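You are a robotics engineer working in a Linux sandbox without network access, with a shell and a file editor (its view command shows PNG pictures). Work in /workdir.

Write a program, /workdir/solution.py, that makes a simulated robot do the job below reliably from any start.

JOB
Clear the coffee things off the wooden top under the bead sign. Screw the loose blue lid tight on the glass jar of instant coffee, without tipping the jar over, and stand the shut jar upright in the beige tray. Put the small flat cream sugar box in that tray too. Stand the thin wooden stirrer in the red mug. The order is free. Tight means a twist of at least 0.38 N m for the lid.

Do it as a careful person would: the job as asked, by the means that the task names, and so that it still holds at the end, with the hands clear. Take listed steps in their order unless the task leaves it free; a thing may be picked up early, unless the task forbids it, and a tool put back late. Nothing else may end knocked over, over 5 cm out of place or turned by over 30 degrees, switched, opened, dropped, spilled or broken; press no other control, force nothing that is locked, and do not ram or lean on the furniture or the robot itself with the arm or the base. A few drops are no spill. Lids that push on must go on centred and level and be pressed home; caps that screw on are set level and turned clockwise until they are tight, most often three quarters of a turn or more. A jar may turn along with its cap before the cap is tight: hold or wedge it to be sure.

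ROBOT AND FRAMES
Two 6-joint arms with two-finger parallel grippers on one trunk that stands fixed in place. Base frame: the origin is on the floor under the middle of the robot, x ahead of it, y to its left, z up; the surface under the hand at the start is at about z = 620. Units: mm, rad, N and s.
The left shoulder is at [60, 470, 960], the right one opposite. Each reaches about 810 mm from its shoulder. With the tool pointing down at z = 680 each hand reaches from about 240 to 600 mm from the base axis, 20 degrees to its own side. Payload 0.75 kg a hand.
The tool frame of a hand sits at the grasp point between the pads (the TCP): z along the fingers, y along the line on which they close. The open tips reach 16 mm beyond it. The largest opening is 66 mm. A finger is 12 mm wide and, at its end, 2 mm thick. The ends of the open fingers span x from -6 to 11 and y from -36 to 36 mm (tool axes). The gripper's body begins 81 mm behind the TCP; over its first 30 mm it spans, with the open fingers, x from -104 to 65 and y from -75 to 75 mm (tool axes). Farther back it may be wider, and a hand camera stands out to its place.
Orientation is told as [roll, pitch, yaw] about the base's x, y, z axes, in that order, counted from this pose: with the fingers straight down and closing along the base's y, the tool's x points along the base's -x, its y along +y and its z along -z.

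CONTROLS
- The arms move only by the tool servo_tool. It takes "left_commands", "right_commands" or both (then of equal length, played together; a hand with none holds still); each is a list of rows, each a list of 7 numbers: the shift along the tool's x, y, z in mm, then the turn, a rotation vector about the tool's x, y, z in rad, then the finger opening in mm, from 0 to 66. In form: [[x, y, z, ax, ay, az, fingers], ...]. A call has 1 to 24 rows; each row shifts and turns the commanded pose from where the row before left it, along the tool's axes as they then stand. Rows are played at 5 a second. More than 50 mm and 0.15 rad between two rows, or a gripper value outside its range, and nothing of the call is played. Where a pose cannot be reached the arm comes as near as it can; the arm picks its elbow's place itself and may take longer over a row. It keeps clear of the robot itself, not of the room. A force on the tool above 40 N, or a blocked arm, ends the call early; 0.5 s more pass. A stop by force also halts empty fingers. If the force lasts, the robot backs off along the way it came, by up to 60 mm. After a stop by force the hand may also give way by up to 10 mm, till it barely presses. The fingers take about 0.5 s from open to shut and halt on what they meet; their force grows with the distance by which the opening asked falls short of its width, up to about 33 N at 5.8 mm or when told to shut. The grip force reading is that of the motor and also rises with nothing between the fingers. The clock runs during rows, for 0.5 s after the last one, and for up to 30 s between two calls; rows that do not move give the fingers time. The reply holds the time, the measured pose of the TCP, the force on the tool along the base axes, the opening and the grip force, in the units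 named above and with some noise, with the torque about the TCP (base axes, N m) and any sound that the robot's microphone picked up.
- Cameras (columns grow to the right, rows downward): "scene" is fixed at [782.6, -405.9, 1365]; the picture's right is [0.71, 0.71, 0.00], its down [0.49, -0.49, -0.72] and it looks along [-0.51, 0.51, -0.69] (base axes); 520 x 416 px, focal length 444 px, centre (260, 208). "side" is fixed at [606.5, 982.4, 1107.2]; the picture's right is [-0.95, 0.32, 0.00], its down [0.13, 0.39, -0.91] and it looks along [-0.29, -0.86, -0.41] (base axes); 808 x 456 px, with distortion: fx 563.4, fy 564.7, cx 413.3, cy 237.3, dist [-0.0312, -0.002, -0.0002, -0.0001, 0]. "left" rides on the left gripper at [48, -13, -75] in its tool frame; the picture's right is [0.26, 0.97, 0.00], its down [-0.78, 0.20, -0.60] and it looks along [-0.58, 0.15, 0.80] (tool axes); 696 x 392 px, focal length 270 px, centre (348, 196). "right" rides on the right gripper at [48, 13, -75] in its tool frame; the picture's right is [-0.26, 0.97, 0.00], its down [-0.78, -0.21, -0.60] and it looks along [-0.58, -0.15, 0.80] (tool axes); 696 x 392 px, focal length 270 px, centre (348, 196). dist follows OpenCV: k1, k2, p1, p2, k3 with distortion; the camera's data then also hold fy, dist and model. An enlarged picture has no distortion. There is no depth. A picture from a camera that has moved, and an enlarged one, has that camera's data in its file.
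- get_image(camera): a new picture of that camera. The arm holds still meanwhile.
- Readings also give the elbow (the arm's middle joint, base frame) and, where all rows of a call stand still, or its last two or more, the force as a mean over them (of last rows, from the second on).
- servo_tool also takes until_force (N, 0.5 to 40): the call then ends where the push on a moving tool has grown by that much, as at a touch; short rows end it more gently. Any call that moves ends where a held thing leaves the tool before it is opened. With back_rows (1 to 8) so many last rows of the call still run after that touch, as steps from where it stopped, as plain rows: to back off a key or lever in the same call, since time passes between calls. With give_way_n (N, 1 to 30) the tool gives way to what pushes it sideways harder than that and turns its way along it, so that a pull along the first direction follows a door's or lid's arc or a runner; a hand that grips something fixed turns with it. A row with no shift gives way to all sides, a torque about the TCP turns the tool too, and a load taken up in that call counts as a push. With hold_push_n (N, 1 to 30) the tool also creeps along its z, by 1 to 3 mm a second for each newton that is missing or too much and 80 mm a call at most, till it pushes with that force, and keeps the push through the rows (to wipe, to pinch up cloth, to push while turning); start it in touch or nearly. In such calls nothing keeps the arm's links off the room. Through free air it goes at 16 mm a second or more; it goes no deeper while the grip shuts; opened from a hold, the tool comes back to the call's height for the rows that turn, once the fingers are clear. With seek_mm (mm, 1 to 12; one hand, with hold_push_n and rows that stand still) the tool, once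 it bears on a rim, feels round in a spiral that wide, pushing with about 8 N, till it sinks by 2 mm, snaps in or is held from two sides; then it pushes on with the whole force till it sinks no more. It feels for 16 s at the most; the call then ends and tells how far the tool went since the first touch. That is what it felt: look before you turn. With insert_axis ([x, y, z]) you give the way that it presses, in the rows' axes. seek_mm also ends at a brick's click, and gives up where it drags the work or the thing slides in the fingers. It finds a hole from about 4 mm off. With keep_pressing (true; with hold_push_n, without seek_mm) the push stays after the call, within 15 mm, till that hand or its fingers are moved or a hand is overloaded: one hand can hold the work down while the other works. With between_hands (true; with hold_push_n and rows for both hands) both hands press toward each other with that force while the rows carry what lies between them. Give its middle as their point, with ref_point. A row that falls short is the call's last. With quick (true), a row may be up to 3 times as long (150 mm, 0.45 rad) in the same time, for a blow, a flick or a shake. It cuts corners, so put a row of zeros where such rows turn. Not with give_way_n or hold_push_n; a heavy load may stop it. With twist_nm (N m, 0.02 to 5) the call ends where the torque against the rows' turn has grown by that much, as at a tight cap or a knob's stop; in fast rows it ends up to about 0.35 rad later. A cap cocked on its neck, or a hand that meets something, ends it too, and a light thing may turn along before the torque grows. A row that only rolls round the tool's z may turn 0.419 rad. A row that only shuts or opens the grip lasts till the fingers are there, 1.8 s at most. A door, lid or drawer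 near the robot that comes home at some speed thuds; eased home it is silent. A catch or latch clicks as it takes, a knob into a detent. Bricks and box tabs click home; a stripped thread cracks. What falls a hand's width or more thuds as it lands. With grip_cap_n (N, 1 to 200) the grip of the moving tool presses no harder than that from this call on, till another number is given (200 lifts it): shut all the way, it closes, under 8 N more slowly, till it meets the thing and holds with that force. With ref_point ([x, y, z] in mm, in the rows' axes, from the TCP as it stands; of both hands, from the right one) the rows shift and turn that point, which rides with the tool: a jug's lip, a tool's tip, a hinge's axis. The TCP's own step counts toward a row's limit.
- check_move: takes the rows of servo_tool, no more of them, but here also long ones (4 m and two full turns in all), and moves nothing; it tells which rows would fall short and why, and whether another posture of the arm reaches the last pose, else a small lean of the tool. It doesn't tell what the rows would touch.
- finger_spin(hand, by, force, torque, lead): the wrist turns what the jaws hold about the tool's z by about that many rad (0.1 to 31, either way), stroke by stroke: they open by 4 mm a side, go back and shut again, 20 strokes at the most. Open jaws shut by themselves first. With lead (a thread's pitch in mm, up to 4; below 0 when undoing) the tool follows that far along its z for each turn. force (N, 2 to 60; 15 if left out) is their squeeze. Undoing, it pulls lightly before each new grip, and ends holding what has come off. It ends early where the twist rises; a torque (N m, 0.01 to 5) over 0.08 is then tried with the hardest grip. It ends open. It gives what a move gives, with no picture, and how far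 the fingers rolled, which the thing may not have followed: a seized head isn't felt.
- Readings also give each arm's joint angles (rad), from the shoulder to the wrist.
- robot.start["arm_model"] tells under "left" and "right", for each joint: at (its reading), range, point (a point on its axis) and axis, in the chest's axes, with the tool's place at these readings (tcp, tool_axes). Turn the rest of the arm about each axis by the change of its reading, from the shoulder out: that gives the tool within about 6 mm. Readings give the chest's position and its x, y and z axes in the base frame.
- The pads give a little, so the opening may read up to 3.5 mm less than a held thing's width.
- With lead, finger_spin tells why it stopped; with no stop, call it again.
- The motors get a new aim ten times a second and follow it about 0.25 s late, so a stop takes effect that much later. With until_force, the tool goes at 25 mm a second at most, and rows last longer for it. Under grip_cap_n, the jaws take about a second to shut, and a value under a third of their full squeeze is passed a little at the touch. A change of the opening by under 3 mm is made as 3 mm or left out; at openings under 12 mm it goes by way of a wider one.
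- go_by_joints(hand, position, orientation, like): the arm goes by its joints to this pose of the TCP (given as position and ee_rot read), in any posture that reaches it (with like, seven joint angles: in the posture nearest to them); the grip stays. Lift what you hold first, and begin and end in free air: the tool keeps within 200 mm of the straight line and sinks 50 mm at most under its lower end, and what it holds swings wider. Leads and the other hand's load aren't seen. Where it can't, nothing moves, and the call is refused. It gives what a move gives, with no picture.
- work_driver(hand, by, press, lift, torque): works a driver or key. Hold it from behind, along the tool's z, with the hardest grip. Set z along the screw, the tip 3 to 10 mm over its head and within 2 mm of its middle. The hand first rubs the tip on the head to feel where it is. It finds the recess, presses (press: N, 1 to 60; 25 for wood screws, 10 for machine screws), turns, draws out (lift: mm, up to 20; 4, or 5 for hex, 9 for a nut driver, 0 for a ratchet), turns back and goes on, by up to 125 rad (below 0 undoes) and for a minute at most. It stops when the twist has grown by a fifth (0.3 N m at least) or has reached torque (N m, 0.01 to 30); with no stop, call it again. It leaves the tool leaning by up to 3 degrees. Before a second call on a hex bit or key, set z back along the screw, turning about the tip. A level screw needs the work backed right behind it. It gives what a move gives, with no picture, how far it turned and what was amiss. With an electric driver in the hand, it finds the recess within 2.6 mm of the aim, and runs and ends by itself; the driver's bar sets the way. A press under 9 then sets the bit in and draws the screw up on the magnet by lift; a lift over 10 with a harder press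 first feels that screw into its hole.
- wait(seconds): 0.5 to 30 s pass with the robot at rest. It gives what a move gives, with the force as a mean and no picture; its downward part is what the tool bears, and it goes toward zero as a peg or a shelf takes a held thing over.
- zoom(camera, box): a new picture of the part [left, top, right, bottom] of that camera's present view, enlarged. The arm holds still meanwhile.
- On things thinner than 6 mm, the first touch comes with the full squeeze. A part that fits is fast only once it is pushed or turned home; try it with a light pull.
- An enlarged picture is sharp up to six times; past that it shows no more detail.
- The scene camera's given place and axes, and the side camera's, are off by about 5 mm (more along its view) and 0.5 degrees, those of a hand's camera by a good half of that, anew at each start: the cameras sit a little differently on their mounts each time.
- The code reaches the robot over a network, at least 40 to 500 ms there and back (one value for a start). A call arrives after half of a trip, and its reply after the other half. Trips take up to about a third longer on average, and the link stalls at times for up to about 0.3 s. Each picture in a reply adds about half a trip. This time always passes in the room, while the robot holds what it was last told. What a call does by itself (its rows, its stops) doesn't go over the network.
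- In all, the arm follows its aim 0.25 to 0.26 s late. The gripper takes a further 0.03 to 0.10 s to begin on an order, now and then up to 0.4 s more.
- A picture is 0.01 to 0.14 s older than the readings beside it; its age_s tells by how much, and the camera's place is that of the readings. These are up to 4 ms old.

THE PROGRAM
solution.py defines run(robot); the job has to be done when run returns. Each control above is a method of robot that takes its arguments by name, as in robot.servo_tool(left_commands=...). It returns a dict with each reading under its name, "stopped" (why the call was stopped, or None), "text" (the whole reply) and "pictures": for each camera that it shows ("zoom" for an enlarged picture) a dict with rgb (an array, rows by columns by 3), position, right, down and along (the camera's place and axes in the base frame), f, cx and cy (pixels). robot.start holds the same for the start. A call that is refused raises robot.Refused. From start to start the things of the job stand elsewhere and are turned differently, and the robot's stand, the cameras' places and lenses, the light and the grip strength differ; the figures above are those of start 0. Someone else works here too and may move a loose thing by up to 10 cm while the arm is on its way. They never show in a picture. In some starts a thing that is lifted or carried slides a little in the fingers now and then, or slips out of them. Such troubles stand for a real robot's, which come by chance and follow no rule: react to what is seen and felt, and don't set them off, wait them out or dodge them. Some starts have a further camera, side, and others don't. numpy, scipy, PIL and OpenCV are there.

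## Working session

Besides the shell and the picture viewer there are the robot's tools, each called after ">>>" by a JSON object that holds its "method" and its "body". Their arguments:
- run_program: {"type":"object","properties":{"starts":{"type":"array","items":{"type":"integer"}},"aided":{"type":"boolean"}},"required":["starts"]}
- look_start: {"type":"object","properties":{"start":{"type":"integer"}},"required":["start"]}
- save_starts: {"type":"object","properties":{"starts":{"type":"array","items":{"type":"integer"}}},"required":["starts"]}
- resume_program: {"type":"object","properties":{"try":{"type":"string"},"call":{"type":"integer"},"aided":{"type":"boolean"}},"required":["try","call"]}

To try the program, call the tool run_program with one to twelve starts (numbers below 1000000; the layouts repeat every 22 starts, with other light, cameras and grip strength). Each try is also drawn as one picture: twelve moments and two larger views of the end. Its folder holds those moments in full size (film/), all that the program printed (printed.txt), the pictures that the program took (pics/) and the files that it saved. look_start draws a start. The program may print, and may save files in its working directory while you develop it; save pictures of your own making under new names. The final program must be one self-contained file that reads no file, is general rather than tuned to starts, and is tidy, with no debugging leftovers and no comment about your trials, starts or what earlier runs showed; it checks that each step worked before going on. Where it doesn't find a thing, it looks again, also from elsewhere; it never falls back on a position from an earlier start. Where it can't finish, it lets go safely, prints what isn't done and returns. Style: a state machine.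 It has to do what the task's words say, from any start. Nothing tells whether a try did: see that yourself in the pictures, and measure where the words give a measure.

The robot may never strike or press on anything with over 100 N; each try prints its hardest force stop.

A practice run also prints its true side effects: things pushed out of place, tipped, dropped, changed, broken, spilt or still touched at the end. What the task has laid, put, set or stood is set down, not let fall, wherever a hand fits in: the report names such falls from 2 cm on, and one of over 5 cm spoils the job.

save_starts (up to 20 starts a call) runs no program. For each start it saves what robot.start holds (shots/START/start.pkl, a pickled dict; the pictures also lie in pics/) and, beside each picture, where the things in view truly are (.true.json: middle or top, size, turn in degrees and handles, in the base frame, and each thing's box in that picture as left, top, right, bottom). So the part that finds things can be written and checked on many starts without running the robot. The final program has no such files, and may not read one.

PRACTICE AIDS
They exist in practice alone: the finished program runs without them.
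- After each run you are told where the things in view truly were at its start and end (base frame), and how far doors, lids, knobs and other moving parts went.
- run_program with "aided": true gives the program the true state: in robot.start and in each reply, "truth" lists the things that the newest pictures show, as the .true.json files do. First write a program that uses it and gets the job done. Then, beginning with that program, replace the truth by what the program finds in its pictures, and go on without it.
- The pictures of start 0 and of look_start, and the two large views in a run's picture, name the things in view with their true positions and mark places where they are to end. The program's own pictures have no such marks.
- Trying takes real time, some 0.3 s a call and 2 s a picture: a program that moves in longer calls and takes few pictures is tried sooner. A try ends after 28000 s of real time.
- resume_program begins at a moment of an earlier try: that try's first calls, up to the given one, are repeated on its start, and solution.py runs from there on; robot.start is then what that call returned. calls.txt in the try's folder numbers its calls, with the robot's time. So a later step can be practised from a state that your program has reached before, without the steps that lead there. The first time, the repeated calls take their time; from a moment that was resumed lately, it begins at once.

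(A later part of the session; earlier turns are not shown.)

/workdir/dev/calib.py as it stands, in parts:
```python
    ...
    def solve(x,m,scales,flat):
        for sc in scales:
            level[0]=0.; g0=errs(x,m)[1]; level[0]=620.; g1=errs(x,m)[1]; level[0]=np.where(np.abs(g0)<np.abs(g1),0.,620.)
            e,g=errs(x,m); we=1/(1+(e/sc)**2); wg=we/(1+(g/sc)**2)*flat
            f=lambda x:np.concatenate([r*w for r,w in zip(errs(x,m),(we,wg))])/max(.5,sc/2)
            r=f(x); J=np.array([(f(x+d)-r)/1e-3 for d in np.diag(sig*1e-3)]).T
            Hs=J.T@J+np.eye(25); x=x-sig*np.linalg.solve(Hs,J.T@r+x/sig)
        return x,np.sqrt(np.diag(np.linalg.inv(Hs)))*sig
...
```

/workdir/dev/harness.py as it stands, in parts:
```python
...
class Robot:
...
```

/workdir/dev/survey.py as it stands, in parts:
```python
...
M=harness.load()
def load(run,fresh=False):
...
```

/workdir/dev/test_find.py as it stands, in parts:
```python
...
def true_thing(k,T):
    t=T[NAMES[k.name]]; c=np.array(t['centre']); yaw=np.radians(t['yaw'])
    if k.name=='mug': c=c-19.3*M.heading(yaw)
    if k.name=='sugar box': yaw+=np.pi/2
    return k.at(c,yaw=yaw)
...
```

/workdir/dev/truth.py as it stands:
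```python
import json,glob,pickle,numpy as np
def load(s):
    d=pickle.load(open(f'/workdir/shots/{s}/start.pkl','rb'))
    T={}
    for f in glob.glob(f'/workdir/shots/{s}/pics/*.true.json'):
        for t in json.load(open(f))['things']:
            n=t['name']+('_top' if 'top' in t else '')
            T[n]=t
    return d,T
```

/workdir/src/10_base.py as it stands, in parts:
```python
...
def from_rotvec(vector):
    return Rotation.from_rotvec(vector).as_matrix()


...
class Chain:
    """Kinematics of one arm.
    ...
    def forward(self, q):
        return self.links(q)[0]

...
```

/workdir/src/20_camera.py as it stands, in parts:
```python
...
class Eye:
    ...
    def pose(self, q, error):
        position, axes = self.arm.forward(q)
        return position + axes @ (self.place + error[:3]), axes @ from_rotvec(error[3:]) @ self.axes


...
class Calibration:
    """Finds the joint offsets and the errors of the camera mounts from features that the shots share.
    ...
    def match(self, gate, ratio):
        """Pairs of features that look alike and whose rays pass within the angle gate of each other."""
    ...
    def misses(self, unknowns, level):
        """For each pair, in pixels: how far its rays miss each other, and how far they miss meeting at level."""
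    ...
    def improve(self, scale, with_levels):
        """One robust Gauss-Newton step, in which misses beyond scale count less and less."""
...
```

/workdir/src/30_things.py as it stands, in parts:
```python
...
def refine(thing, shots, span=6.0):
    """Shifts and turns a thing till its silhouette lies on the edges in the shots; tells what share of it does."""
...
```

```bash
cd /workdir; cat src/20_camera.py
```

```text
# ----------------------------------------------------------------------------------------------------- cameras

def camera_axes(picture):
    u, _, v = np.linalg.svd(np.array([picture["right"], picture["down"], picture["along"]]).T)
    return u @ v


class Eye:
    """A hand camera: its stated mount on the tool, the mount's error, and how it renders the scene."""

    def __init__(self, arm, picture):
        self.arm = arm
        self.place = np.array([48.0, 13.0 * arm.sign, -75.0])
        self.axes = arm.read_pose()[1].T @ camera_axes(picture)
        self.error = np.zeros(6)            # shift and turn of the true mount, in the tool's axes
        self.clear = None                   # pixels that the open fingers do not cover
        self.wood = None                    # colour of the wooden top

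    def pose(self, q, error):
        position, axes = self.arm.forward(q)
        return position + axes @ (self.place + error[:3]), axes @ from_rotvec(error[3:]) @ self.axes


class Shot:
    """A picture of a hand camera with the joint readings at which it was taken."""

    def __init__(self, eye, picture):
        self.eye, self.rgb, self.focal = eye, picture["rgb"], picture["f"]
        self.centre = np.array([picture["cx"], picture["cy"]]) - 0.5
        axes = camera_axes(picture) @ eye.axes.T
        self.joints = eye.arm.read_joints((picture["position"] - axes @ eye.place, axes))

    def camera(self):
        return self.eye.pose(self.joints + self.eye.arm.offset, self.eye.error)

    def rays(self, pixels):
        """Directions of pixels in the camera's axes."""
        return unit(np.c_[(pixels - self.centre) / self.focal, np.ones(len(pixels))])

    def project(self, points):
        position, axes = self.camera()
        local = (points - position) @ axes
        return self.centre + self.focal * local[..., :2] / np.maximum(local[..., 2:], 1e-3)

    def sample(self, image, pixels):
        """An image's values at a table of pixels, and which of these pixels are in sight."""
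        pixels = pixels.clip(-1e4, 1e4).astype(np.float32)
        return (cv2.remap(image, pixels, None, cv2.INTER_LINEAR),
                cv2.remap(self.eye.clear, pixels, None, cv2.INTER_NEAREST) > 0)

    def tints(self, blur):
        """How much lighter, redder and yellower than the wood each pixel is, as logarithms."""
        ratio = (cv2.GaussianBlur(self.rgb.astype(np.float32), (0, 0), blur) + 4) / (self.eye.wood + 4)
        red, green, blue = np.log(ratio, dtype=np.float32).transpose(2, 0, 1)
        return (red + green + blue) / 3, red - green, green - blue


def learn_look(eye, shots):
    """Learns which pixels the fingers, dark in nearly all shots, leave clear, and the colour of the wood."""
    light = np.percentile([cv2.GaussianBlur(shot.rgb.max(2), (0, 0), 1.5) for shot in shots], 70, axis=0)
    bright = cv2.threshold(light.astype(np.uint8), 0, 1, cv2.THRESH_OTSU)[1]
    eye.clear = cv2.erode(bright, np.ones((9, 9), np.uint8))
    x, y = np.mgrid[300:680:4, -300:200:4]
    samples = [shot.sample(shot.rgb, shot.project(np.dstack([x, y, np.full(x.shape, TABLE)]))) for shot in shots]
    eye.wood = np.median(np.vstack([colours[seen] for colours, seen in samples]), axis=0)


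class Calibration:
    """Finds the joint offsets and the errors of the camera mounts from features that the shots share.

    Matching rays have to meet, and most meet on the wooden top or on the floor.  The unknowns are, for each arm,
    six joint offsets and the mount's shift and turn.
    """
    SPREAD = np.tile([0.025, 0.008, 0.008, 0.04, 0.04, 0.04, 3, 3, 3, 0.005, 0.005, 0.005], 2)

    def __init__(self, arms, shots):
        self.arms, self.shots = arms, shots
        self.features = [self.detect(shot) for shot in shots]
        self.unknowns = np.zeros(24)

    @staticmethod
    def detect(shot):
        sift = cv2.SIFT_create(1500, contrastThreshold=0.004, enable_precise_upscale=True)
        points, looks = sift.detectAndCompute(cv2.cvtColor(shot.rgb, cv2.COLOR_RGB2GRAY), shot.eye.clear)
        return shot.rays(np.array([point.pt for point in points])), np.sqrt(looks / looks.sum(1, keepdims=True))

    def cameras(self, unknowns):
        parts = dict(zip(self.arms, unknowns.reshape(2, 2, 6)))
        poses = [shot.eye.pose(shot.joints + parts[shot.eye.arm][0], parts[shot.eye.arm][1]) for shot in self.shots]
        return np.array([pose[0] for pose in poses]), np.array([pose[1] for pose in poses])

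    def match(self, gate, ratio):
        """Pairs of features that look alike and whose rays pass within the angle gate of each other."""
        places, axes = self.cameras(self.unknowns)
        pairs = []
        for i, j in itertools.combinations(range(len(self.shots)), 2):
            (rays_i, looks_i), (rays_j, looks_j) = self.features[i], self.features[j]
            a, b, base = rays_i @ axes[i].T, rays_j @ axes[j].T, unit(places[j] - places[i])
            likeness = looks_i @ looks_j.T
            likeness *= np.abs(unit(np.cross(base, a)).astype(np.float32) @ b.T.astype(np.float32)) < gate
            likeness *= (a @ base)[:, None] > b @ base - gate
            own, best = np.arange(len(a)), likeness.argmax(1)
            first, mutual = likeness[own, best], likeness.argmax(0)[best] == own
            likeness[own, best] = 0
            good = mutual & (first > 0.9) & (1 - first < ratio ** 2 * (1 - likeness.max(1)))
            pairs.append(np.c_[np.tile([i, j], (good.sum(), 1)), rays_i[good], rays_j[best[good]]])
        self.pairs = np.vstack(pairs)

    def misses(self, unknowns, level):
        """For each pair, in pixels: how far its rays miss each other, and how far they miss meeting at level."""
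        places, axes = self.cameras(unknowns)
        i, j = self.pairs[:, :2].astype(int).T
        a = np.einsum("nij,nj->ni", axes[i], self.pairs[:, 2:5])
        b = np.einsum("nij,nj->ni", axes[j], self.pairs[:, 5:])
        across_a, across_b = np.cross(places[j] - places[i], a), np.cross(places[j] - places[i], b)
        gap = (across_a * b).sum(1) / np.sqrt((across_a ** 2 + across_b ** 2).sum(1))
        spot = sum(places[k] + ray * ((level - places[k, 2]) / np.minimum(ray[:, 2], -0.05))[:, None]
                   for k, ray in ((i, a), (j, b))) / 2
        parallax = np.arccos((unit(spot - places[i]) * unit(spot - places[j])).sum(1).clip(-1, 1))
        depth = (parallax - np.arccos((a * b).sum(1).clip(-1, 1))) / np.sqrt(2)
        return np.array([gap, depth]) * self.shots[0].focal

    def improve(self, scale, with_levels):
        """One robust Gauss-Newton step, in which misses beyond scale count less and less."""
        on_floor, on_top = (np.abs(self.misses(self.unknowns, z)[1]) for z in (0.0, TABLE))
        level = np.where(on_floor < on_top, 0.0, TABLE)
        misses = self.misses(self.unknowns, level)
        weights = np.cumprod(1 / (1 + (misses / scale) ** 2), axis=0) * [[1], [with_levels]] / max(0.5, scale / 2)
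        slopes = np.array([((self.misses(self.unknowns + nudge, level) - misses) * weights).ravel() / 1e-3
                           for nudge in np.diag(self.SPREAD * 1e-3)])
        pull = slopes @ (misses * weights).ravel() + self.unknowns / self.SPREAD
        self.unknowns = self.unknowns - self.SPREAD * np.linalg.solve(slopes @ slopes.T + np.eye(24), pull)
        return (np.abs(misses[0]) < 0.7).mean()

    def apply(self):
        """Calibrates the arms and gives the share of the pairs that bear the result out."""
        self.match(0.25, 0.75)
        for scale in (20, 15, 10, 7, 5, 4, 3, 2, 2, 1.5, 1, 1):
            self.improve(scale, False)
        self.match(0.012, 0.8)
        for scale in (2, 1.5, 1, 1, 0.7, 0.7, 0.5, 0.5, 0.5, 0.5):
            share = self.improve(scale, True)
        for arm, (offset, error) in zip(self.arms, self.unknowns.reshape(2, 2, 6)):
            arm.offset, arm.eye.error = offset, error
        return share


# Views for the survey, as x, y outward, z, roll, pitch and yaw of the right hand; the left hand's are mirrored.
VIEWS = [(340, 260, 980, 0, 0.25, 0), (300, 170, 1000, 0.15, 0.2, 0.45), (450, 200, 960, 0, 0.1, -0.1),
         (400, 170, 910, -0.2, 0.35, -0.7), (330, 340, 900, 0.25, 0.1, -0.5), (470, 330, 1010, 0.35, 0.3, 0.5),
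         (360, 250, 900, -0.15, -0.15, 1.1), (300, 330, 1000, 0.1, -0.2, 0.3)]


def view_pose(arm, view):
    x, y, z, roll, pitch, yaw = view
    return np.array([x, 40.0 - arm.sign * y, z]), tool_axes(arm.sign * roll, pitch, arm.sign * yaw)
```

```bash
cd /workdir; cat src/30_things.py; cat dev/harness.py; cat dev/survey.py; cat dev/test_find.py; cat solution.py
```

```text
# ------------------------------------------------------------------------------------------------------ things

def ramp(value, zero, one):
    return np.clip((value - zero) / (one - zero), 0, 1)


# Each of these rates pixels from 0 to 1 by their tints against the wood.

def is_wood(light, red, yellow):
    return ramp(np.hypot(red, yellow), 0.09, 0.04) * ramp(light, -0.6, -0.4)


def is_blue(light, red, yellow):
    return ramp(yellow, -0.15, -0.45) * ramp(light, -1.0, -0.7)


def is_red(light, red, yellow):
    return ramp(red, 0.05, 0.35)


def is_mug(light, red, yellow):
    grey = ramp(red, -0.04, -0.09) * ramp(yellow, -0.03, -0.08) * ramp(yellow, -0.35, -0.25) * ramp(light, -0.8, -0.5)
    return np.maximum(is_red(light, red, yellow), 0.6 * grey)


def is_coffee(light, red, yellow):
    return ramp(light, -0.2, -0.55) * ramp(red, 0.25, 0.1) * (1 - is_blue(light, red, yellow))


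def is_cream(light, red, yellow):
    return ramp(red, -0.03, -0.09) * ramp(yellow, -0.01, -0.05) * ramp(yellow, -0.25, -0.15) * ramp(light, -0.2, 0.0)


def is_beige(light, red, yellow):
    return ramp(red, -0.03, -0.08) * ramp(yellow, -0.06, -0.02) * ramp(light, -0.6, -0.3)


def is_straw(light, red, yellow):
    return ramp(yellow - red, 0.01, 0.06) * ramp(red, -0.11, -0.07) * ramp(light, -0.4, -0.2)


@dataclass(frozen=True)
class Thing:
    """An upright prism over a rectangle with rounded corners: half its straight sides, and the corners' radius."""
    name: str
    half: tuple
    radius: float
    height: float
    body: object = None                 # rates the pixels that may belong to it
    edge: object = None                 # rates the pixels just inside its outline
    x: float = 0.0
    y: float = 0.0
    yaw: float = 0.0
    foot: float = TABLE

    @property
    def base(self):
        return np.array([self.x, self.y, self.foot])

    @property
    def top(self):
        return np.array([self.x, self.y, self.foot + self.height])

    def at(self, point, **changes):
        return replace(self, x=float(point[0]), y=float(point[1]), **changes)

    def outside(self, points):
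        """How far points lie outside its footprint; below zero inside."""
        beyond = np.abs((points[..., :2] - self.base[:2]) @ rot_z(self.yaw)[:2, :2]) - self.half
        return np.linalg.norm(np.maximum(beyond, 0), axis=-1) + np.minimum(beyond.max(-1), 0) - self.radius

    def ring(self, level, grow=0.0):
        """Points round its outline, so far above its foot."""
        angles = (np.arange(48) + 0.5) * np.pi / 24
        normals = np.c_[np.cos(angles), np.sin(angles)]
        flat = np.sign(normals) * self.half + normals * (self.radius + grow)
        return np.c_[flat, np.full(48, level)] @ rot_z(self.yaw).T + self.base


LID = Thing("lid", (0, 0), 32.5, 26.0, is_blue, is_blue)
JAR = Thing("jar", (0, 0), 40.0, 163.0, is_coffee, is_coffee)
MUG = Thing("mug", (0, 0), 39.0, 95.0, is_mug, is_red)
BOX = Thing("sugar box", (29, 19), 1.0, 12.0, is_cream, is_cream)
STIRRER = Thing("stirrer", (64, 4), 1.0, 4.0, is_straw, is_straw)
TRAY = Thing("tray", (120, 90), 10.0, 40.0, is_beige, is_beige)

CELL = 2.0
GRID = np.mgrid[150:790:CELL, -560:700:CELL].transpose(1, 2, 0)


def plan_view(shots, rate, level):
    """The mean rating that the shots give each cell of the grid at that height, and which cells they show."""
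    total, count = np.zeros(GRID.shape[:2], np.float32), np.zeros(GRID.shape[:2], np.float32)
    points = np.dstack([GRID, np.full(GRID.shape[:2], level)])
    for shot in shots:
        rating, seen = shot.sample(rate(*shot.tints(1.0)), shot.project(points))
        weight = seen * np.minimum(1, 400 / np.linalg.norm(points - shot.camera()[0], axis=-1)) ** 3
        total += rating * weight
        count += weight
    return total / np.maximum(count, 1e-6), (count > 0).astype(np.float32)


def average(view, mask):
    """The mean of a plan view over a mask, for each place of the mask; what is mostly unseen rates low."""
    rating, seen = (cv2.filter2D(layer, -1, (mask / mask.sum()).astype(np.float32), borderType=cv2.BORDER_CONSTANT)
                    for layer in view)
    return rating / np.maximum(seen, 0.8)


def spot(thing, shots, within=np.inf):
    """The likeliest place of a thing, at most so far from where it was: filled with its colour, with wood round it."""
    def is_ground(*tints):
        ground = is_wood(*tints) if thing.foot == TABLE else is_beige(*tints)
        return ground * (1 - thing.body(*tints))

    levels = np.linspace(0, min(thing.height, 110), 3) if thing.height > 20 else [thing.height / 2]
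    inside = [plan_view(shots, thing.body, thing.foot + level) for level in levels]
    ground = plan_view(shots, is_ground, thing.foot)
    reach = (np.hypot(*thing.half) + thing.radius + 24) // CELL * CELL
    cells = np.mgrid[-reach:reach + 1:CELL, -reach:reach + 1:CELL].transpose(1, 2, 0)
    allowed = (np.linalg.norm(GRID - thing.base[:2], axis=-1) <= within) & (GRID[..., 0] > 220) & (GRID[..., 0] < 730)
    best = 0.0, thing
    for yaw in np.arange(0, np.pi, np.pi / 48) if any(thing.half) else [thing.yaw]:
        outside = thing.at((0, 0), yaw=yaw).outside(cells)
        around = (outside > 4) & (outside < 20)
        one_side = cells @ heading(yaw + np.pi / 2)[:2] > 0
        sides = [around & one_side, around & ~one_side] if thing.height < 20 else [around]
        score = (np.mean([average(view, outside < 0) for view in inside], axis=0)
                 * np.sqrt(np.min([average(ground, side) for side in sides], axis=0).clip(0)) * allowed)
        cell = np.unravel_index(score.argmax(), score.shape)
        if score[cell] > best[0]:
            best = float(score[cell]), thing.at(GRID[cell], yaw=yaw)
    return best


def outline(thing, shot):
    """Points of a thing on its silhouette in a shot, and the silhouette's outward normals there."""
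    corners = np.vstack([thing.ring(0), thing.ring(thing.height)])
    hull = corners[cv2.convexHull(shot.project(corners).astype(np.float32), returnPoints=False)[:, 0]]
    hull = np.vstack([hull, hull[:1]])
    pixels = shot.project(hull)
    sides = np.diff(pixels, axis=0)
    run = np.r_[0, np.linalg.norm(sides, axis=1).cumsum()]
    marks = (np.arange(120) + 0.5) / 120 * run[-1]
    normals = unit(sides[np.searchsorted(run, marks) - 1] @ [[0, -1], [1, 0]])
    return np.array([np.interp(marks, run, coordinate) for coordinate in hull.T]).T, normals


def refine(thing, shots, span=6.0):
    """Shifts and turns a thing till its silhouette lies on the edges in the shots; tells what share of it does."""
    images = [thing.edge(*shot.tints(0.7)) for shot in shots]
    size = np.hypot(*thing.half)
    for step in (span / 4, span / 12, span / 36):
        shifts = np.arange(-4, 5) * step
        turns = shifts[1:-1] / size if size else np.zeros(1)
        trials = np.array(list(itertools.product(shifts, shifts, turns)))
        contrasts = []
        for shot, image in zip(shots, images):
            points, normals = outline(thing, shot)
            moved = points + (trials * [1, 1, 0])[:, None] + trials[:, 2, None, None] * np.cross(UP, points - thing.base)
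            pixels = shot.project(moved)
            across = normals * max(1.2, step * shot.focal / np.linalg.norm(thing.base - shot.camera()[0]))
            (inner, seen), (outer, also) = shot.sample(image, pixels - across), shot.sample(image, pixels + across)
            contrasts.append((inner - outer)[:, (seen & also).all(0)])
        contrast = np.hstack(contrasts)
        if contrast.shape[1] < 50:
            return 0.0, thing
        best = contrast.sum(1).argmax()
        thing = thing.at(thing.base + trials[best], yaw=thing.yaw + trials[best, 2])
    return float((contrast[best] > 0.15).mean()), thing

"""Records (and replays) the robot's replies while the real program runs."""
import pickle, cv2, numpy as np, os, glob, time
def pack(r):
    r=dict(r)
    if r.get('pictures'): r['pictures']={k:{**p,'rgb':cv2.imencode('.png',p['rgb'])[1]} for k,p in r['pictures'].items()}
    return r
def unpack(r):
    r=dict(r)
    if r.get('pictures'): r['pictures']={k:{**p,'rgb':cv2.imdecode(p['rgb'],1)} for k,p in r['pictures'].items()}
    return r
def records(run):
    out=[]
    for f in sorted(glob.glob(f'/workdir/runs/{run}/rec*.pkl')):
        with open(f,'rb') as fh:
            while True:
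                try: out.append(pickle.load(fh))
                except EOFError: break
    return out
class EndOfRecord(BaseException): pass
class Robot:
    class Refused(Exception): pass
    def __init__(s,live=None,src=None,upto=None,verbose=False):
        s.live=live; s.old=records(src) if src else []; s.n=0; s.verbose=verbose; s.truth={}; s.size=0
        if live is not None: s.Refused=live.Refused
        if upto is not None: s.old=s.old[:upto+1]
        s.start=unpack(s.old[0][2]) if s.old else live.start
        s.note(s.start); s.keep(s.old[0] if s.old else ('start',{},pack(s.start)))
    def note(s,r):
        for t in r.get('truth') or []:
            if 'centre' in t: s.truth[t['name']]=t
    def keep(s,rec):
        if s.live is None: return
        b=pickle.dumps(rec); s.size+=len(b)
        with open('rec%02d.pkl'%(s.size//30e6),'ab') as f: f.write(b)
    def __getattr__(s,name):
        def call(**kw):
            s.n+=1
            if s.n<len(s.old):
                rec=s.old[s.n]
                if rec[0]!=name: raise RuntimeError(f'replay diverges at {s.n}: {rec[0]} vs {name}')
            elif s.live is None: raise EndOfRecord
            else:
                try: rec=(name,kw,pack(getattr(s.live,name)(**kw)))
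                except s.Refused as e: rec=(name,kw,str(e))
            s.keep(rec)
            if isinstance(rec[2],str): raise s.Refused(rec[2])
            r=unpack(rec[2]); s.note(r); r.pop('truth',None); return r
        return call
def build():
    src=''.join(open(f).read() for f in sorted(glob.glob('/workdir/src/*.py')))
    return src
def load():
    import types, sys, linecache
    src=build(); m=types.ModuleType('main'); sys.modules['main']=m
    linecache.cache['main.py']=(len(src),None,src.splitlines(True),'main.py')
    exec(compile(src,'main.py','exec'),m.__dict__); return m
import sys; sys.path.insert(0,'/workdir/dev')
import harness, numpy as np, pickle, os, time
np.set_printoptions(precision=2,suppress=True,linewidth=200)
M=harness.load()
def load(run,fresh=False):
    robot=harness.Robot(None,run); link=M.Link(robot); shots=[]
    for k,view in enumerate(M.VIEWS):
        for arm in link.arms:
            pose=M.view_pose(arm,view)
            if k==0: arm.jump(arm.inverse(pose))
            arm.line(pose,rest=1)
        shots+=[arm.shoot() for arm in link.arms]
    for arm in link.arms: M.learn_look(arm.eye,[s for s in shots if s.eye is arm.eye])
    f=f'/workdir/runs/{run}/cal.pkl'
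    if fresh or not os.path.exists(f):
        t=time.time(); C=M.Calibration(link.arms,shots); share=C.apply(); print(run,'pairs',len(C.pairs),'share %.2f'%share,'t %.1f'%(time.time()-t))
        for a in link.arms: print('   ',a.side,(a.offset*1e3).round(1),a.eye.error[:3].round(1),(a.eye.error[3:]*1e3).round(1),'clear %.2f'%a.eye.clear.mean(),'bias',(a.bias*1e3).round(0).astype(int).tolist())
        pickle.dump(C.unknowns,open(f,'wb'))
    for arm,(o,e) in zip(link.arms,pickle.load(open(f,'rb')).reshape(2,2,6)): arm.offset,arm.eye.error=o,e
    return link,shots,robot.truth
if __name__=='__main__':
    for s in range(11): load(f'039_start{s}',True)
from survey import *
NAMES={'lid':'lid','jar':'coffee jar','mug':'mug','sugar box':'sugar box','stirrer':'wooden stirrer','tray':'finished work tray'}
def true_thing(k,T):
    t=T[NAMES[k.name]]; c=np.array(t['centre']); yaw=np.radians(t['yaw'])
    if k.name=='mug': c=c-19.3*M.heading(yaw)
    if k.name=='sugar box': yaw+=np.pi/2
    return k.at(c,yaw=yaw)
def err(a,b): return '%5.1f %5.1f %3.0f'%(a.x-b.x,a.y-b.y,np.degrees(M.wrap(2*(a.yaw-b.yaw))/2) if any(a.half) else 0)
if __name__=='__main__':
  for s in range(11):
    link,shots,T=load(f'039_start{s}'); line=f'{s:2d}'; t=time.time()
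    for k in (M.LID,M.JAR,M.MUG,M.BOX,M.STIRRER,M.TRAY):
        tr=true_thing(k,T); sc,f=M.spot(k,shots); q,g=M.refine(f,shots)
        line+=f' |{k.name[:3]} {sc:.2f} {M.apart(f.base,tr.base):3.0f} {q:.2f} {err(g,tr)}'
    print(line,'%.0fs'%(time.time()-t))
import sys; sys.path.insert(0,'/workdir/dev')
import harness, numpy as np
def run(robot):
    M=harness.load(); robot=harness.Robot(robot); link=M.Link(robot); shots=[]
    for k,view in enumerate(M.VIEWS):
        for arm in link.arms:
            pose=M.view_pose(arm,view)
            if k==0: arm.jump(arm.inverse(pose))
            arm.line(pose,rest=1)
        shots+=[arm.shoot() for arm in link.arms]
```

View /workdir/start0/pics/000_scene.png

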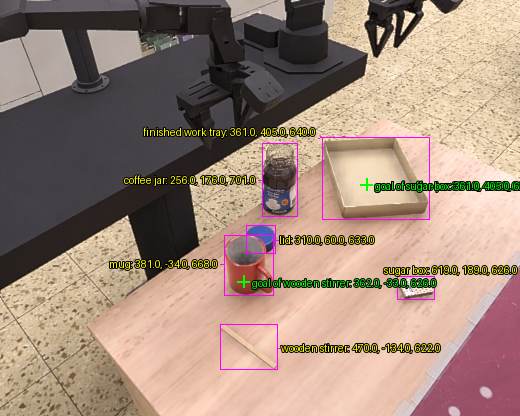

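```bash
cd /workdir/dev; python test_find.py; python - <<'E'
from survey import *
for s in range(11):
    u=pickle.load(open(f'/workdir/runs/039_start{s}/cal.pkl','rb')).reshape(2,2,6)
    print(s,' | '.join(f'{(o*1e3).round(0)} {e[:3].round(1)} {(e[3:]*1e3).round(0)}' for o,e in u))
E
```

```text
 0 |lid 0.64   2 0.81  -0.8   1.0   0 |jar 0.53   3 0.37  -3.2   0.0   0 |mug 0.50   3 0.62   0.6   3.5   0 |sug 0.82   1 0.59  -2.7   3.0   2 |sti 0.87   2 0.91   1.0   2.7  -0 |tra 0.63  14 0.47  10.5 -10.7   0 11s
 1 |lid 0.66   6 0.76  -2.8   1.3   0 |jar 0.66   5 0.36  -5.5  -2.2   0 |mug 0.57   5 0.74   0.7   6.2   0 |sug 0.86   6 0.51  -4.2   3.2   1 |sti 0.90   4 1.00   0.3   2.8   0 |tra 0.64  10 0.49   2.3 -12.5   1 11s
 2 |lid 0.76   8 0.76   7.7  -2.8   0 |jar 0.63   8 0.32  10.0  -0.3   0 |mug 0.52   7 0.67  10.0  -3.1   0 |sug 0.74  11 0.52   6.8  -4.5  -1 |sti 0.86   8 0.91   7.0  -2.0  -0 |tra 0.64   8 0.69   5.5  -1.2  -0 11s
 3 |lid 0.61   8 0.59  -6.0  -1.0   0 |jar 0.67   5 0.30  -5.3   2.2   0 |mug 0.55  21 0.47 -10.0  -5.0   0 |sug 0.84   5 0.53  -3.5  -3.5  -1 |sti 0.87  11 1.00 -10.8  -2.2  -1 |tra 0.67   6 0.57  -1.3  -7.3  -2 11s
 4 |lid 0.76   3 0.83  -1.0   0.5   0 |jar 0.65   2 0.40   1.0   0.7   0 |mug 0.54   8 0.84   0.9   3.2   0 |sug 0.86   3 0.44   0.8   6.0   0 |sti 0.95   2 1.00   0.8   1.7   1 |tra 0.63   5 0.70  -2.0   0.7   1 12s
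 5 |lid 0.75   2 0.69   0.0  -6.7   0 |jar 0.57   6 0.51   0.2  -3.7   0 |mug 0.46  10 0.81  -3.5  -8.5   0 |sug 0.82   7 0.57   0.3  -6.2  -0 |sti 0.83   5 0.98  -3.8  -3.8  -1 |tra 0.68  18 0.65   6.2  -7.8  -1 12s
 6 |lid 0.73   8 0.76  -6.8   0.2   0 |jar 0.63   7 0.37  -4.7  -1.0   0 |mug 0.53   5 0.76  -3.4   2.0   0 |sug 0.93   5 0.49  -7.7   1.3   0 |sti 0.94   7 1.00  -6.0   1.2  -0 |tra 0.69   5 0.71  -7.5   0.2  -0 12s
 7 |lid 0.60   6 0.67  -5.7  -1.7   0 |jar 0.55   4 0.32  -4.2   1.0   0 |mug 0.48   7 0.80  -5.3  -0.3   0 |sug 0.83   5 0.41  -7.8  -1.2   0 |sti 0.73   7 0.99  -6.8  -0.8  -0 |tra 0.63   5 0.44  -3.7  -1.0   3 11s
 8 |lid 0.71   6 0.60   5.7   0.7   0 |jar 0.67   4 0.38   2.8   0.5   0 |mug 0.47   3 0.77   6.1   1.8   0 |sug 0.85   7 0.48   0.5   1.2   3 |sti 0.90   7 1.00   5.7   1.2   0 |tra 0.65  15 0.35  20.8   5.8  -2 12s
 9 |lid 0.79   6 0.70  -6.8  -2.2   0 |jar 0.56   6 0.32  -4.8  -9.0   0 |mug 0.47   7 0.70  -4.6  -2.0   0 |sug 0.65   6 0.40  -7.2  -4.2   0 |sti 0.92   8 0.96  -8.5  -0.3  -0 |tra 0.62   9 0.52   0.5  -0.3  -1 12s
10 |lid 0.78   6 0.78   6.3  -2.5   0 |jar 0.63   9 0.31   7.3  -0.2   0 |mug 0.56   5 0.75   9.5  -0.8   0 |sug 0.75   9 0.43   5.0  -1.8  -0 |sti 0.94   9 0.99   6.5  -1.7  -0 |tra 0.60   9 0.71   1.0   1.7   0 12s
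0 [-13.   0.   1.  22.  14. -50.] [-1.7  0.4  1.8] [ 3. -5.  1.] | [ -5.  -1.   0.  36.  -5. -22.] [-2.9 -2.6 -0.8] [-5.  5. -0.]
1 [-27.  -1.   0.  50.  50.  46.] [-1.2  1.3  0.1] [ 2. -0. -1.] | [ 5. -2.  1. 26. -9. 29.] [-1.6 -4.4  3.9] [ 1. -1.  1.]
2 [  1.  -7.  -1.  13. -14. -13.] [-1.4  2.7  0.5] [ 5.  2. -0.] | [ 14.   4.  -3. -61. -30. -83.] [ 3.3 -0.4  2.8] [ 7.  5. -1.]
3 [ 33.   3.   3. -55. -32. -57.] [-1.4  2.6  2.3] [ 3. -7.  1.] | [-18. -13.   6.  28.  68.   4.] [-1.6 -0.5  2.7] [-5.  1.  0.]
4 [-12.  14.  -8.  23.   4.  27.] [ 1.5  2.4 -3.3] [-3.  2. -1.] | [-1.  9. -5. 19. -4. 21.] [ 3.3 -0.7 -1. ] [-2. -2.  1.]
5 [ 24.   7.  -4. -17. -38.  38.] [-2.  -0.3 -0.4] [-0. -3. -0.] | [  2.   7.   2. -76.  37.   1.] [-0.   1.8  0.6] [ 0. -4. -0.]
6 [-11.  -3.   6.  21.  25.  17.] [ 2.8 -2.5 -1.1] [-5. -2. -0.] | [ 21.   4.  -4. -56.  38.  48.] [ 1.   1.7 -3.4] [-4. -2.  1.]
7 [ 11.  -0.   6. -15.  13.  51.] [-5.1  0.1 -0. ] [-2.  1. -1.] | [-25.  -5.   9.  67.  19.   6.] [ 0.4 -3.   1.2] [2. 3. 0.]
8 [ 17.   4.  -4. -75.   2.  -6.] [ 2.1 -3.4 -2.8] [-8.  1.  0.] | [  9.   6.  -2.  -3. -47.   6.] [-4.4 -2.5 -2.3] [-3. -0.  0.]
9 [-5. -0. -5. 56. 26. 75.] [ 2.1  2.4 -5. ] [ 8. -3. -2.] | [-10.  -0.  -0.  15.  48.  45.] [2.7 2.3 1.4] [1. 5. 0.]
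10 [ 12.  -3.  -4. -43.  12.  23.] [ 1.5 -0.9 -0.1] [-5. -0. -0.] | [ 28.   1.  -0. -78. -33. -93.] [0.2 3.5 2.3] [ 2.  0. -2.]
```

```bash
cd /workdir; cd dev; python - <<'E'
from survey import *
import truth
for s in range(11):
    R=harness.Robot(None,f'039_start{s}'); st=R.start
    print(s,st['chest position'],st['chest axes'][0], st['arm_model']['left'].keys() if s==0 else '')
    for side,ch in (('left',M.Chain('left')),('right',M.Chain('right'))):
        q=np.delete(st[f'{side}_joint angles'],2); p,a=ch.forward(q)
        print('     ',side,p-np.array(st[f'{side}_position']), np.array(st['arm_model'][side]['joints'][0]['point']) if 'joints' in st['arm_model'][side] else '')
print(st['arm_model']['left'])
E
```

```text
0 [0.0, 0.0, 959.9] [1.0, -0.0002, 0.0] dict_keys(['at', 'range', 'point', 'axis', 'slides', 'tcp', 'tool_axes'])
      left [0.21 0.19 0.29] 
      right [ 0.11  0.53 -0.52] 
1 [0.1, -0.0, 960.0] [1.0, -0.0002, 0.0] 
      left [ 0.27  0.13 -0.05] 
      right [-0.18  0.31 -0.04] 
2 [-0.2, -0.1, 960.2] [1.0, 0.0, 0.0] 
      left [ 0.29 -0.38  0.19] 
      right [ 0.37 -0.06  0.07] 
3 [-0.0, -0.0, 960.0] [1.0, 0.0, 0.0] 
      left [ 0.01 -0.03 -0.41] 
      right [ 0.46  0.31 -0.16] 
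4 [0.0, -0.1, 959.9] [1.0, -0.0002, 0.0] 
      left [ 0.41 -0.36  0.01] 
      right [ 0.41  0.14 -0.07] 
5 [-0.2, -0.1, 959.8] [1.0, 0.0, 0.0] 
      left [ 0.33 -0.48  0.39] 
      right [-0.04  0.05 -0.13] 
6 [0.1, 0.1, 960.0] [1.0, -0.0002, 0.0] 
      left [0.31 0.02 0.19] 
      right [0.66 0.51 0.47] 
7 [0.1, 0.1, 960.2] [1.0, -0.0002, 0.0] 
      left [-0.27 -0.43 -0.28] 
      right [-0.05  0.45 -0.37] 
8 [-0.0, 0.1, 960.1] [1.0, 0.0, 0.0] 
      left [ 0.55 -0.47  0.37] 
      right [ 0.04  0.42 -0.57] 
9 [-0.0, -0.0, 960.1] [1.0, -0.0002, 0.0] 
      left [ 0.23 -0.93  0.19] 
      right [-0.45  0.13 -0.52] 
10 [0.1, -0.2, 960.2] [1.0, 0.0, 0.0] 
      left [ 0.51 -0.15 -0.65] 
      right [0.7  0.22 0.58] 
{'at': [0.94422, 0.47927, 0.0, 1.05139, 0.00035, 1.62473, 0.94265], 'range': [[-3.05433, 3.05433], [-1.81514, 1.22173], [0.0, 0.0], [0.03491, 3.10669], [-3.05433, 3.05433], [-1.8326, 2.19911], [-3.05433, 3.05433]], 'point': [[60.0, 470.0, -48.0], [60.0, 470.0, 0.0], [60.0, 470.0, 0.0], [172.1, 315.1, 238.7], [289.3, 153.2, 246.8], [347.8, 72.3, 250.8], [347.0, 73.4, 146.0]], 'axis': [[0.0, 0.0, -1.0], [0.8101, 0.5863, 0.0], [0.0, 0.0, 0.0], [0.8101, 0.5863, 0.0], [-0.5858, 0.8094, -0.0401], [0.8101, 0.5863, -0.0004], [0.0084, -0.0109, 0.9999]], 'slides': [False, False, False, False, False, False, False], 'tcp': [346.3, 74.5, 51.0], 'tool_axes': [[-1.0, 0.0008, 0.0076], [0.0009, 0.9999, 0.0109], [-0.0076, 0.0109, -0.9999]]}
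```

```bash
cd /workdir/dev; cat > t_prior.py <<'E'
from test_find import *
import sys
def errs(shots,T):
    out=[]
    for k in (M.LID,M.STIRRER):
        tr=true_thing(k,T); q,g=M.refine(tr,shots,14); q,g=M.refine(g,shots,3); out+= [g.x-tr.x,g.y-tr.y]
    return np.array(out)
for s in range(11):
    link,shots,T=load(f'039_start{s}')
    C=M.Calibration(link.arms,shots); u0=pickle.load(open(f'/workdir/runs/039_start{s}/cal.pkl','rb'))
    C.unknowns=u0.copy(); C.match(0.012,0.8)
    line=f'{s:2d} n={len(C.pairs)}'
    for p in (0.008,0.002,0.0005):
        C.SPREAD=np.tile([0.025,p,p,.04,.04,.04,3,3,3,.005,.005,.005],2); C.unknowns=u0.copy()
        for sc in (2,1.5,1,1,.7,.7,.5,.5,.5,.5): sh=C.improve(sc,True)
        for arm,(o,e) in zip(link.arms,C.unknowns.reshape(2,2,6)): arm.offset,arm.eye.error=o,e
        m=C.misses(C.unknowns,M.TABLE); cost=np.log1p((m[0]/.5)**2).sum(); c2=np.log1p((np.minimum(abs(m[1]),2)/.5)**2).sum()
        line+=f' | {cost:.0f} {c2:.0f} {errs(shots,T).round(1)}'
    print(line)
E
python t_prior.py
```

```text
 0 n=4693 | 2206 9925 [-0.8  1.1  1.1  2.8] | 2206 9925 [-0.7  1.1  1.   2.7] | 2205 9926 [-0.7  0.9  1.2  2.7]
 1 n=6062 | 2541 11949 [-2.9  1.2  0.4  2.8] | 2543 11947 [-2.9  1.2  0.4  2.9] | 2553 11940 [-2.8  1.4  0.4  2.9]
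 2 n=5220 | 2093 12707 [ 7.8 -2.9  7.  -2. ] | 2096 12706 [ 7.7 -2.9  6.8 -2.2] | 2123 12696 [ 7.  -2.6  6.5 -1.6]
 3 n=5638 | 2051 13555 [ -6.1  -0.9 -10.9  -2.1] | 2046 13542 [ -5.7  -0.8 -10.3  -1.9] | 2091 13514 [-5.  -1.1 -9.9 -1.9]
 4 n=5568 | 2256 14526 [-1.   0.5  0.8  1.6] | 2263 14531 [-1.2  0.4  0.6  1.5] | 2371 14547 [-1.5  0.2  0.6  1.2]
 5 n=4935 | 2995 12753 [ 0.2 -6.7 -3.7 -3.8] | 3004 12764 [ 0.1 -6.8 -3.7 -3.9] | 3047 12800 [ 0.4 -5.6 -3.4 -4. ]
 6 n=4887 | 2650 12317 [-7.1  0.3 -6.   1.6] | 2647 12325 [-7.2  0.  -6.2  1.1] | 2636 12327 [-6.8 -0.1 -6.   0.6]
 7 n=6305 | 2265 14874 [-5.6 -1.9 -6.9 -1. ] | 2267 14877 [-5.4 -1.7 -6.5 -0.9] | 2307 14871 [-5.1 -1.6 -6.  -0.8]
 8 n=4719 | 2414 11719 [5.8 0.9 5.8 1.2] | 2415 11721 [5.6 0.7 5.5 1.2] | 2443 11729 [5.  1.1 5.5 1.4]
 9 n=5315 | 1867 13011 [-6.8 -2.2 -8.6 -0.5] | 1870 13009 [-6.9 -2.2 -8.6 -0.3] | 1893 12973 [-6.9 -1.9 -8.6  0. ]
10 n=4658 | 2098 11649 [ 5.8 -2.   6.3 -1.3] | 2098 11647 [ 5.8 -2.   6.3 -1.2] | 2104 11632 [ 5.4 -1.6  6.1 -0.7]
```

```bash
cd /workdir/dev; cat > t_prior2.py <<'E'
from test_find import *
import sys
class C2(M.Calibration):
    def cameras(self,u):
        parts=dict(zip(self.arms,u.reshape(2,-1)))
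        P=[];A=[]
        for shot in self.shots:
            w=parts[shot.eye.arm]; arm=shot.eye.arm
            p,a=shot.eye.pose(shot.joints+w[:6],w[6:12]); R=M.from_rotvec([w[15],w[16],0])
            P.append(R@(p-arm.shoulder)+arm.shoulder+w[12:15]);A.append(R@a)
        return np.array(P),np.array(A)
    def improve(self, scale, with_levels):
        on_floor, on_top = (np.abs(self.misses(self.unknowns, z)[1]) for z in (0.0, M.TABLE))
        level = np.where(on_floor < on_top, 0.0, M.TABLE)
        misses = self.misses(self.unknowns, level)
        weights = np.cumprod(1 / (1 + (misses / scale) ** 2), axis=0) * [[1], [with_levels]] / max(0.5, scale / 2)
        slopes = np.array([((self.misses(self.unknowns + nudge, level) - misses) * weights).ravel() / 1e-3 for nudge in np.diag(self.SPREAD * 1e-3)])
        pull = slopes @ (misses * weights).ravel() + self.unknowns / self.SPREAD
        self.unknowns = self.unknowns - self.SPREAD * np.linalg.solve(slopes @ slopes.T + np.eye(len(self.SPREAD)), pull)
for s in range(11):
    link,shots,T=load(f'039_start{s}')
    C=C2(link.arms,shots); u0=pickle.load(open(f'/workdir/runs/039_start{s}/cal.pkl','rb'))
    u0=np.c_[u0.reshape(2,12),np.zeros((2,5))].ravel()
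    C.unknowns=u0.copy(); C.match(0.012,0.8)
    for b,r in ((1e-3,1e-6),(5,1e-6),(5,.01)):
        C.SPREAD=np.tile([0.025,.008,.008,.04,.04,.04,3,3,3,.005,.005,.005,b,b,b,r,r],2); C.unknowns=u0.copy()
        for sc in (2,1.5,1,1,.7,.7,.5,.5,.5,.5): sh=C.improve(sc,True)
        m=C.misses(C.unknowns,M.TABLE); cost=np.log1p((m[0]/.5)**2).sum(); c2=np.log1p((np.minimum(abs(m[1]),2)/.5)**2).sum()
        u=C.unknowns.reshape(2,-1)
        print(s,f'{cost:.0f} {c2:.0f}',' | '.join(f'{(w[:3]*1e3).round(0)} {w[12:15].round(1)} {(w[15:]*1e3).round(0)}' for w in u))
E
python t_prior2.py
```

```text
0 2206 9925 [-13.   0.   1.] [0. 0. 0.] [ 0. -0.] | [-5. -1.  0.] [-0. -0.  0.] [0. 0.]
0 2209 9922 [-13.   1.   2.] [0.3 0.4 1.5] [-0. -0.] | [-5. -0.  0.] [-0.3 -0.4  1. ] [0. 0.]
0 2173 9897 [-11.   4.   1.] [0.2 0.8 1.7] [ 0. -2.] | [-7. -2.  2.] [-0.2 -0.8  1.3] [2. 3.]
1 2541 11949 [-27.  -1.   0.] [ 0.  0. -0.] [-0.  0.] | [ 5. -2.  1.] [-0. -0. -0.] [0. 0.]
1 2530 11923 [-25.  -2.  -1.] [ 1.2  0.4 -1.1] [-0. -0.] | [ 3. -4.  1.] [-1.2 -0.4 -1.4] [0. 0.]
1 2497 11907 [-24.  -1.   0.] [1.1 1.4 0.8] [-1.  2.] | [ 3. -3.  2.] [-1.1 -1.4 -0.1] [3. 3.]
2 2093 12707 [ 2. -7. -1.] [ 0.  0. -0.] [0. 0.] | [13.  4. -3.] [-0. -0.  0.] [-0. -0.]
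2 2080 12697 [ 3. -7. -2.] [ 0.4  1.4 -0.2] [-0.  0.] | [12.  4. -2.] [-0.4 -1.4  0.8] [-0. -0.]
2 2084 12573 [-1. -4. -4.] [ 0.7  0.2 -0.2] [-3.  8.] | [16.  3. -3.] [-0.7 -0.2  2.6] [-5.  4.]
3 2051 13555 [33.  3.  3.] [-0.  0.  0.] [ 0. -0.] | [-18. -13.   7.] [ 0. -0. -0.] [-0.  0.]
3 2026 13467 [27.  4.  8.] [-1.7  2.2  4.1] [ 0. -0.] | [-12. -13.   6.] [ 1.7 -2.2 -0.6] [0. 0.]
3 1896 13410 [32.  5.  7.] [-2.1  0.5  1.9] [ 4. -8.] | [-18. -15.   7.] [ 2.1 -0.5 -2.6] [2. 1.]
4 2256 14526 [-12.  15.  -9.] [ 0. -0.  0.] [-0. -0.] | [-1.  9. -5.] [-0.  0.  0.] [0. 0.]
4 2256 14542 [-11.  14.  -8.] [ 0.4 -0.   1.9] [ 0. -0.] | [-1.  9. -4.] [-0.4  0.   1.6] [0. 0.]
4 2217 14536 [-8. 16. -9.] [ 0.2 -0.2 -1.1] [-0. -7.] | [-5.  8. -4.] [-0.2  0.2 -1.8] [ 1. -2.]
5 2995 12753 [24.  6. -3.] [-0.  0.  0.] [0. 0.] | [2. 7. 1.] [ 0. -0. -0.] [-0. -0.]
5 2969 12665 [23.  3. -4.] [-0.8  4.9  0.1] [0. 0.] | [ 3.  7. -0.] [ 0.8 -4.9  1.9] [-0. -0.]
5 2720 12702 [21.  0. -4.] [-0.6 -1.   3.4] [ 1. 14.] | [7. 1. 6.] [0.6 1.  6.7] [-12.   8.]
6 2650 12317 [-12.  -2.   6.] [0. 0. 0.] [ 0. -0.] | [21.  3. -3.] [-0. -0. -0.] [-0.  0.]
6 2590 12376 [-9. -0.  6.] [1.2 3.  3.9] [ 0. -0.] | [19.  2. -4.] [-1.2 -3.   0.5] [-0.  0.]
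6 2356 12261 [-3.  5.  4.] [ 0.7 -0.3  1. ] [ 1. -5.] | [13. -4. -1.] [-0.7  0.3  1.2] [-6.  6.]
7 2265 14874 [11. -1.  6.] [-0. -0.  0.] [-0.  0.] | [-25.  -5.   9.] [0. 0. 0.] [ 0. -0.]
7 2246 14840 [8. 0. 7.] [-1.3  0.2  2.1] [-0.  0.] | [-22.  -4.  10.] [ 1.3 -0.2  3. ] [ 0. -0.]
7 2126 14816 [ 4. -1.  7.] [-0.9  1.4  0.6] [ 0. -3.] | [-18.   2.   6.] [ 0.9 -1.4 -0.6] [ 4. -9.]
8 2414 11719 [17.  4. -4.] [-0.  0.  0.] [ 0. -0.] | [ 9.  6. -2.] [ 0. -0. -0.] [-0.  0.]
8 2379 11734 [16.  3.  0.] [-0.2  2.   3.4] [ 0. -0.] | [11.  5. -2.] [ 0.2 -2.   0.9] [-0.  0.]
8 2342 11631 [17.  3. -0.] [-0.3 -1.7  3. ] [6. 0.] | [10.  4. -2.] [ 0.3  1.7 -0.3] [-1.  3.]
9 1867 13011 [-5. -0. -5.] [-0.  0. -0.] [-0.  0.] | [-10.  -0.  -0.] [ 0. -0. -0.] [-0. -0.]
9 1865 12768 [-6. -0. -7.] [-0.2  0.9 -2.6] [-0.  0.] | [-10.  -2.  -1.] [ 0.2 -0.9 -2.8] [ 0. -0.]
9 1781 12738 [-9. -3. -4.] [ 0.1  3.2 -1. ] [-5.  3.] | [-6.  3. -4.] [-0.1 -3.2 -1.6] [-0. -3.]
10 2098 11649 [10. -2. -4.] [ 0.  0. -0.] [0. 0.] | [29. -0.  0.] [-0. -0.  0.] [-0. -0.]
10 2098 11629 [12. -1. -6.] [ 0.6 -0.2 -2. ] [0. 0.] | [27. -1.  2.] [-0.6  0.2  0.5] [-0. -0.]
10 2071 11542 [10. -3. -5.] [ 0.9 -1.9  1.3] [3. 9.] | [30. -0.  0.] [-0.9  1.9  1.8] [-2.  5.]
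```

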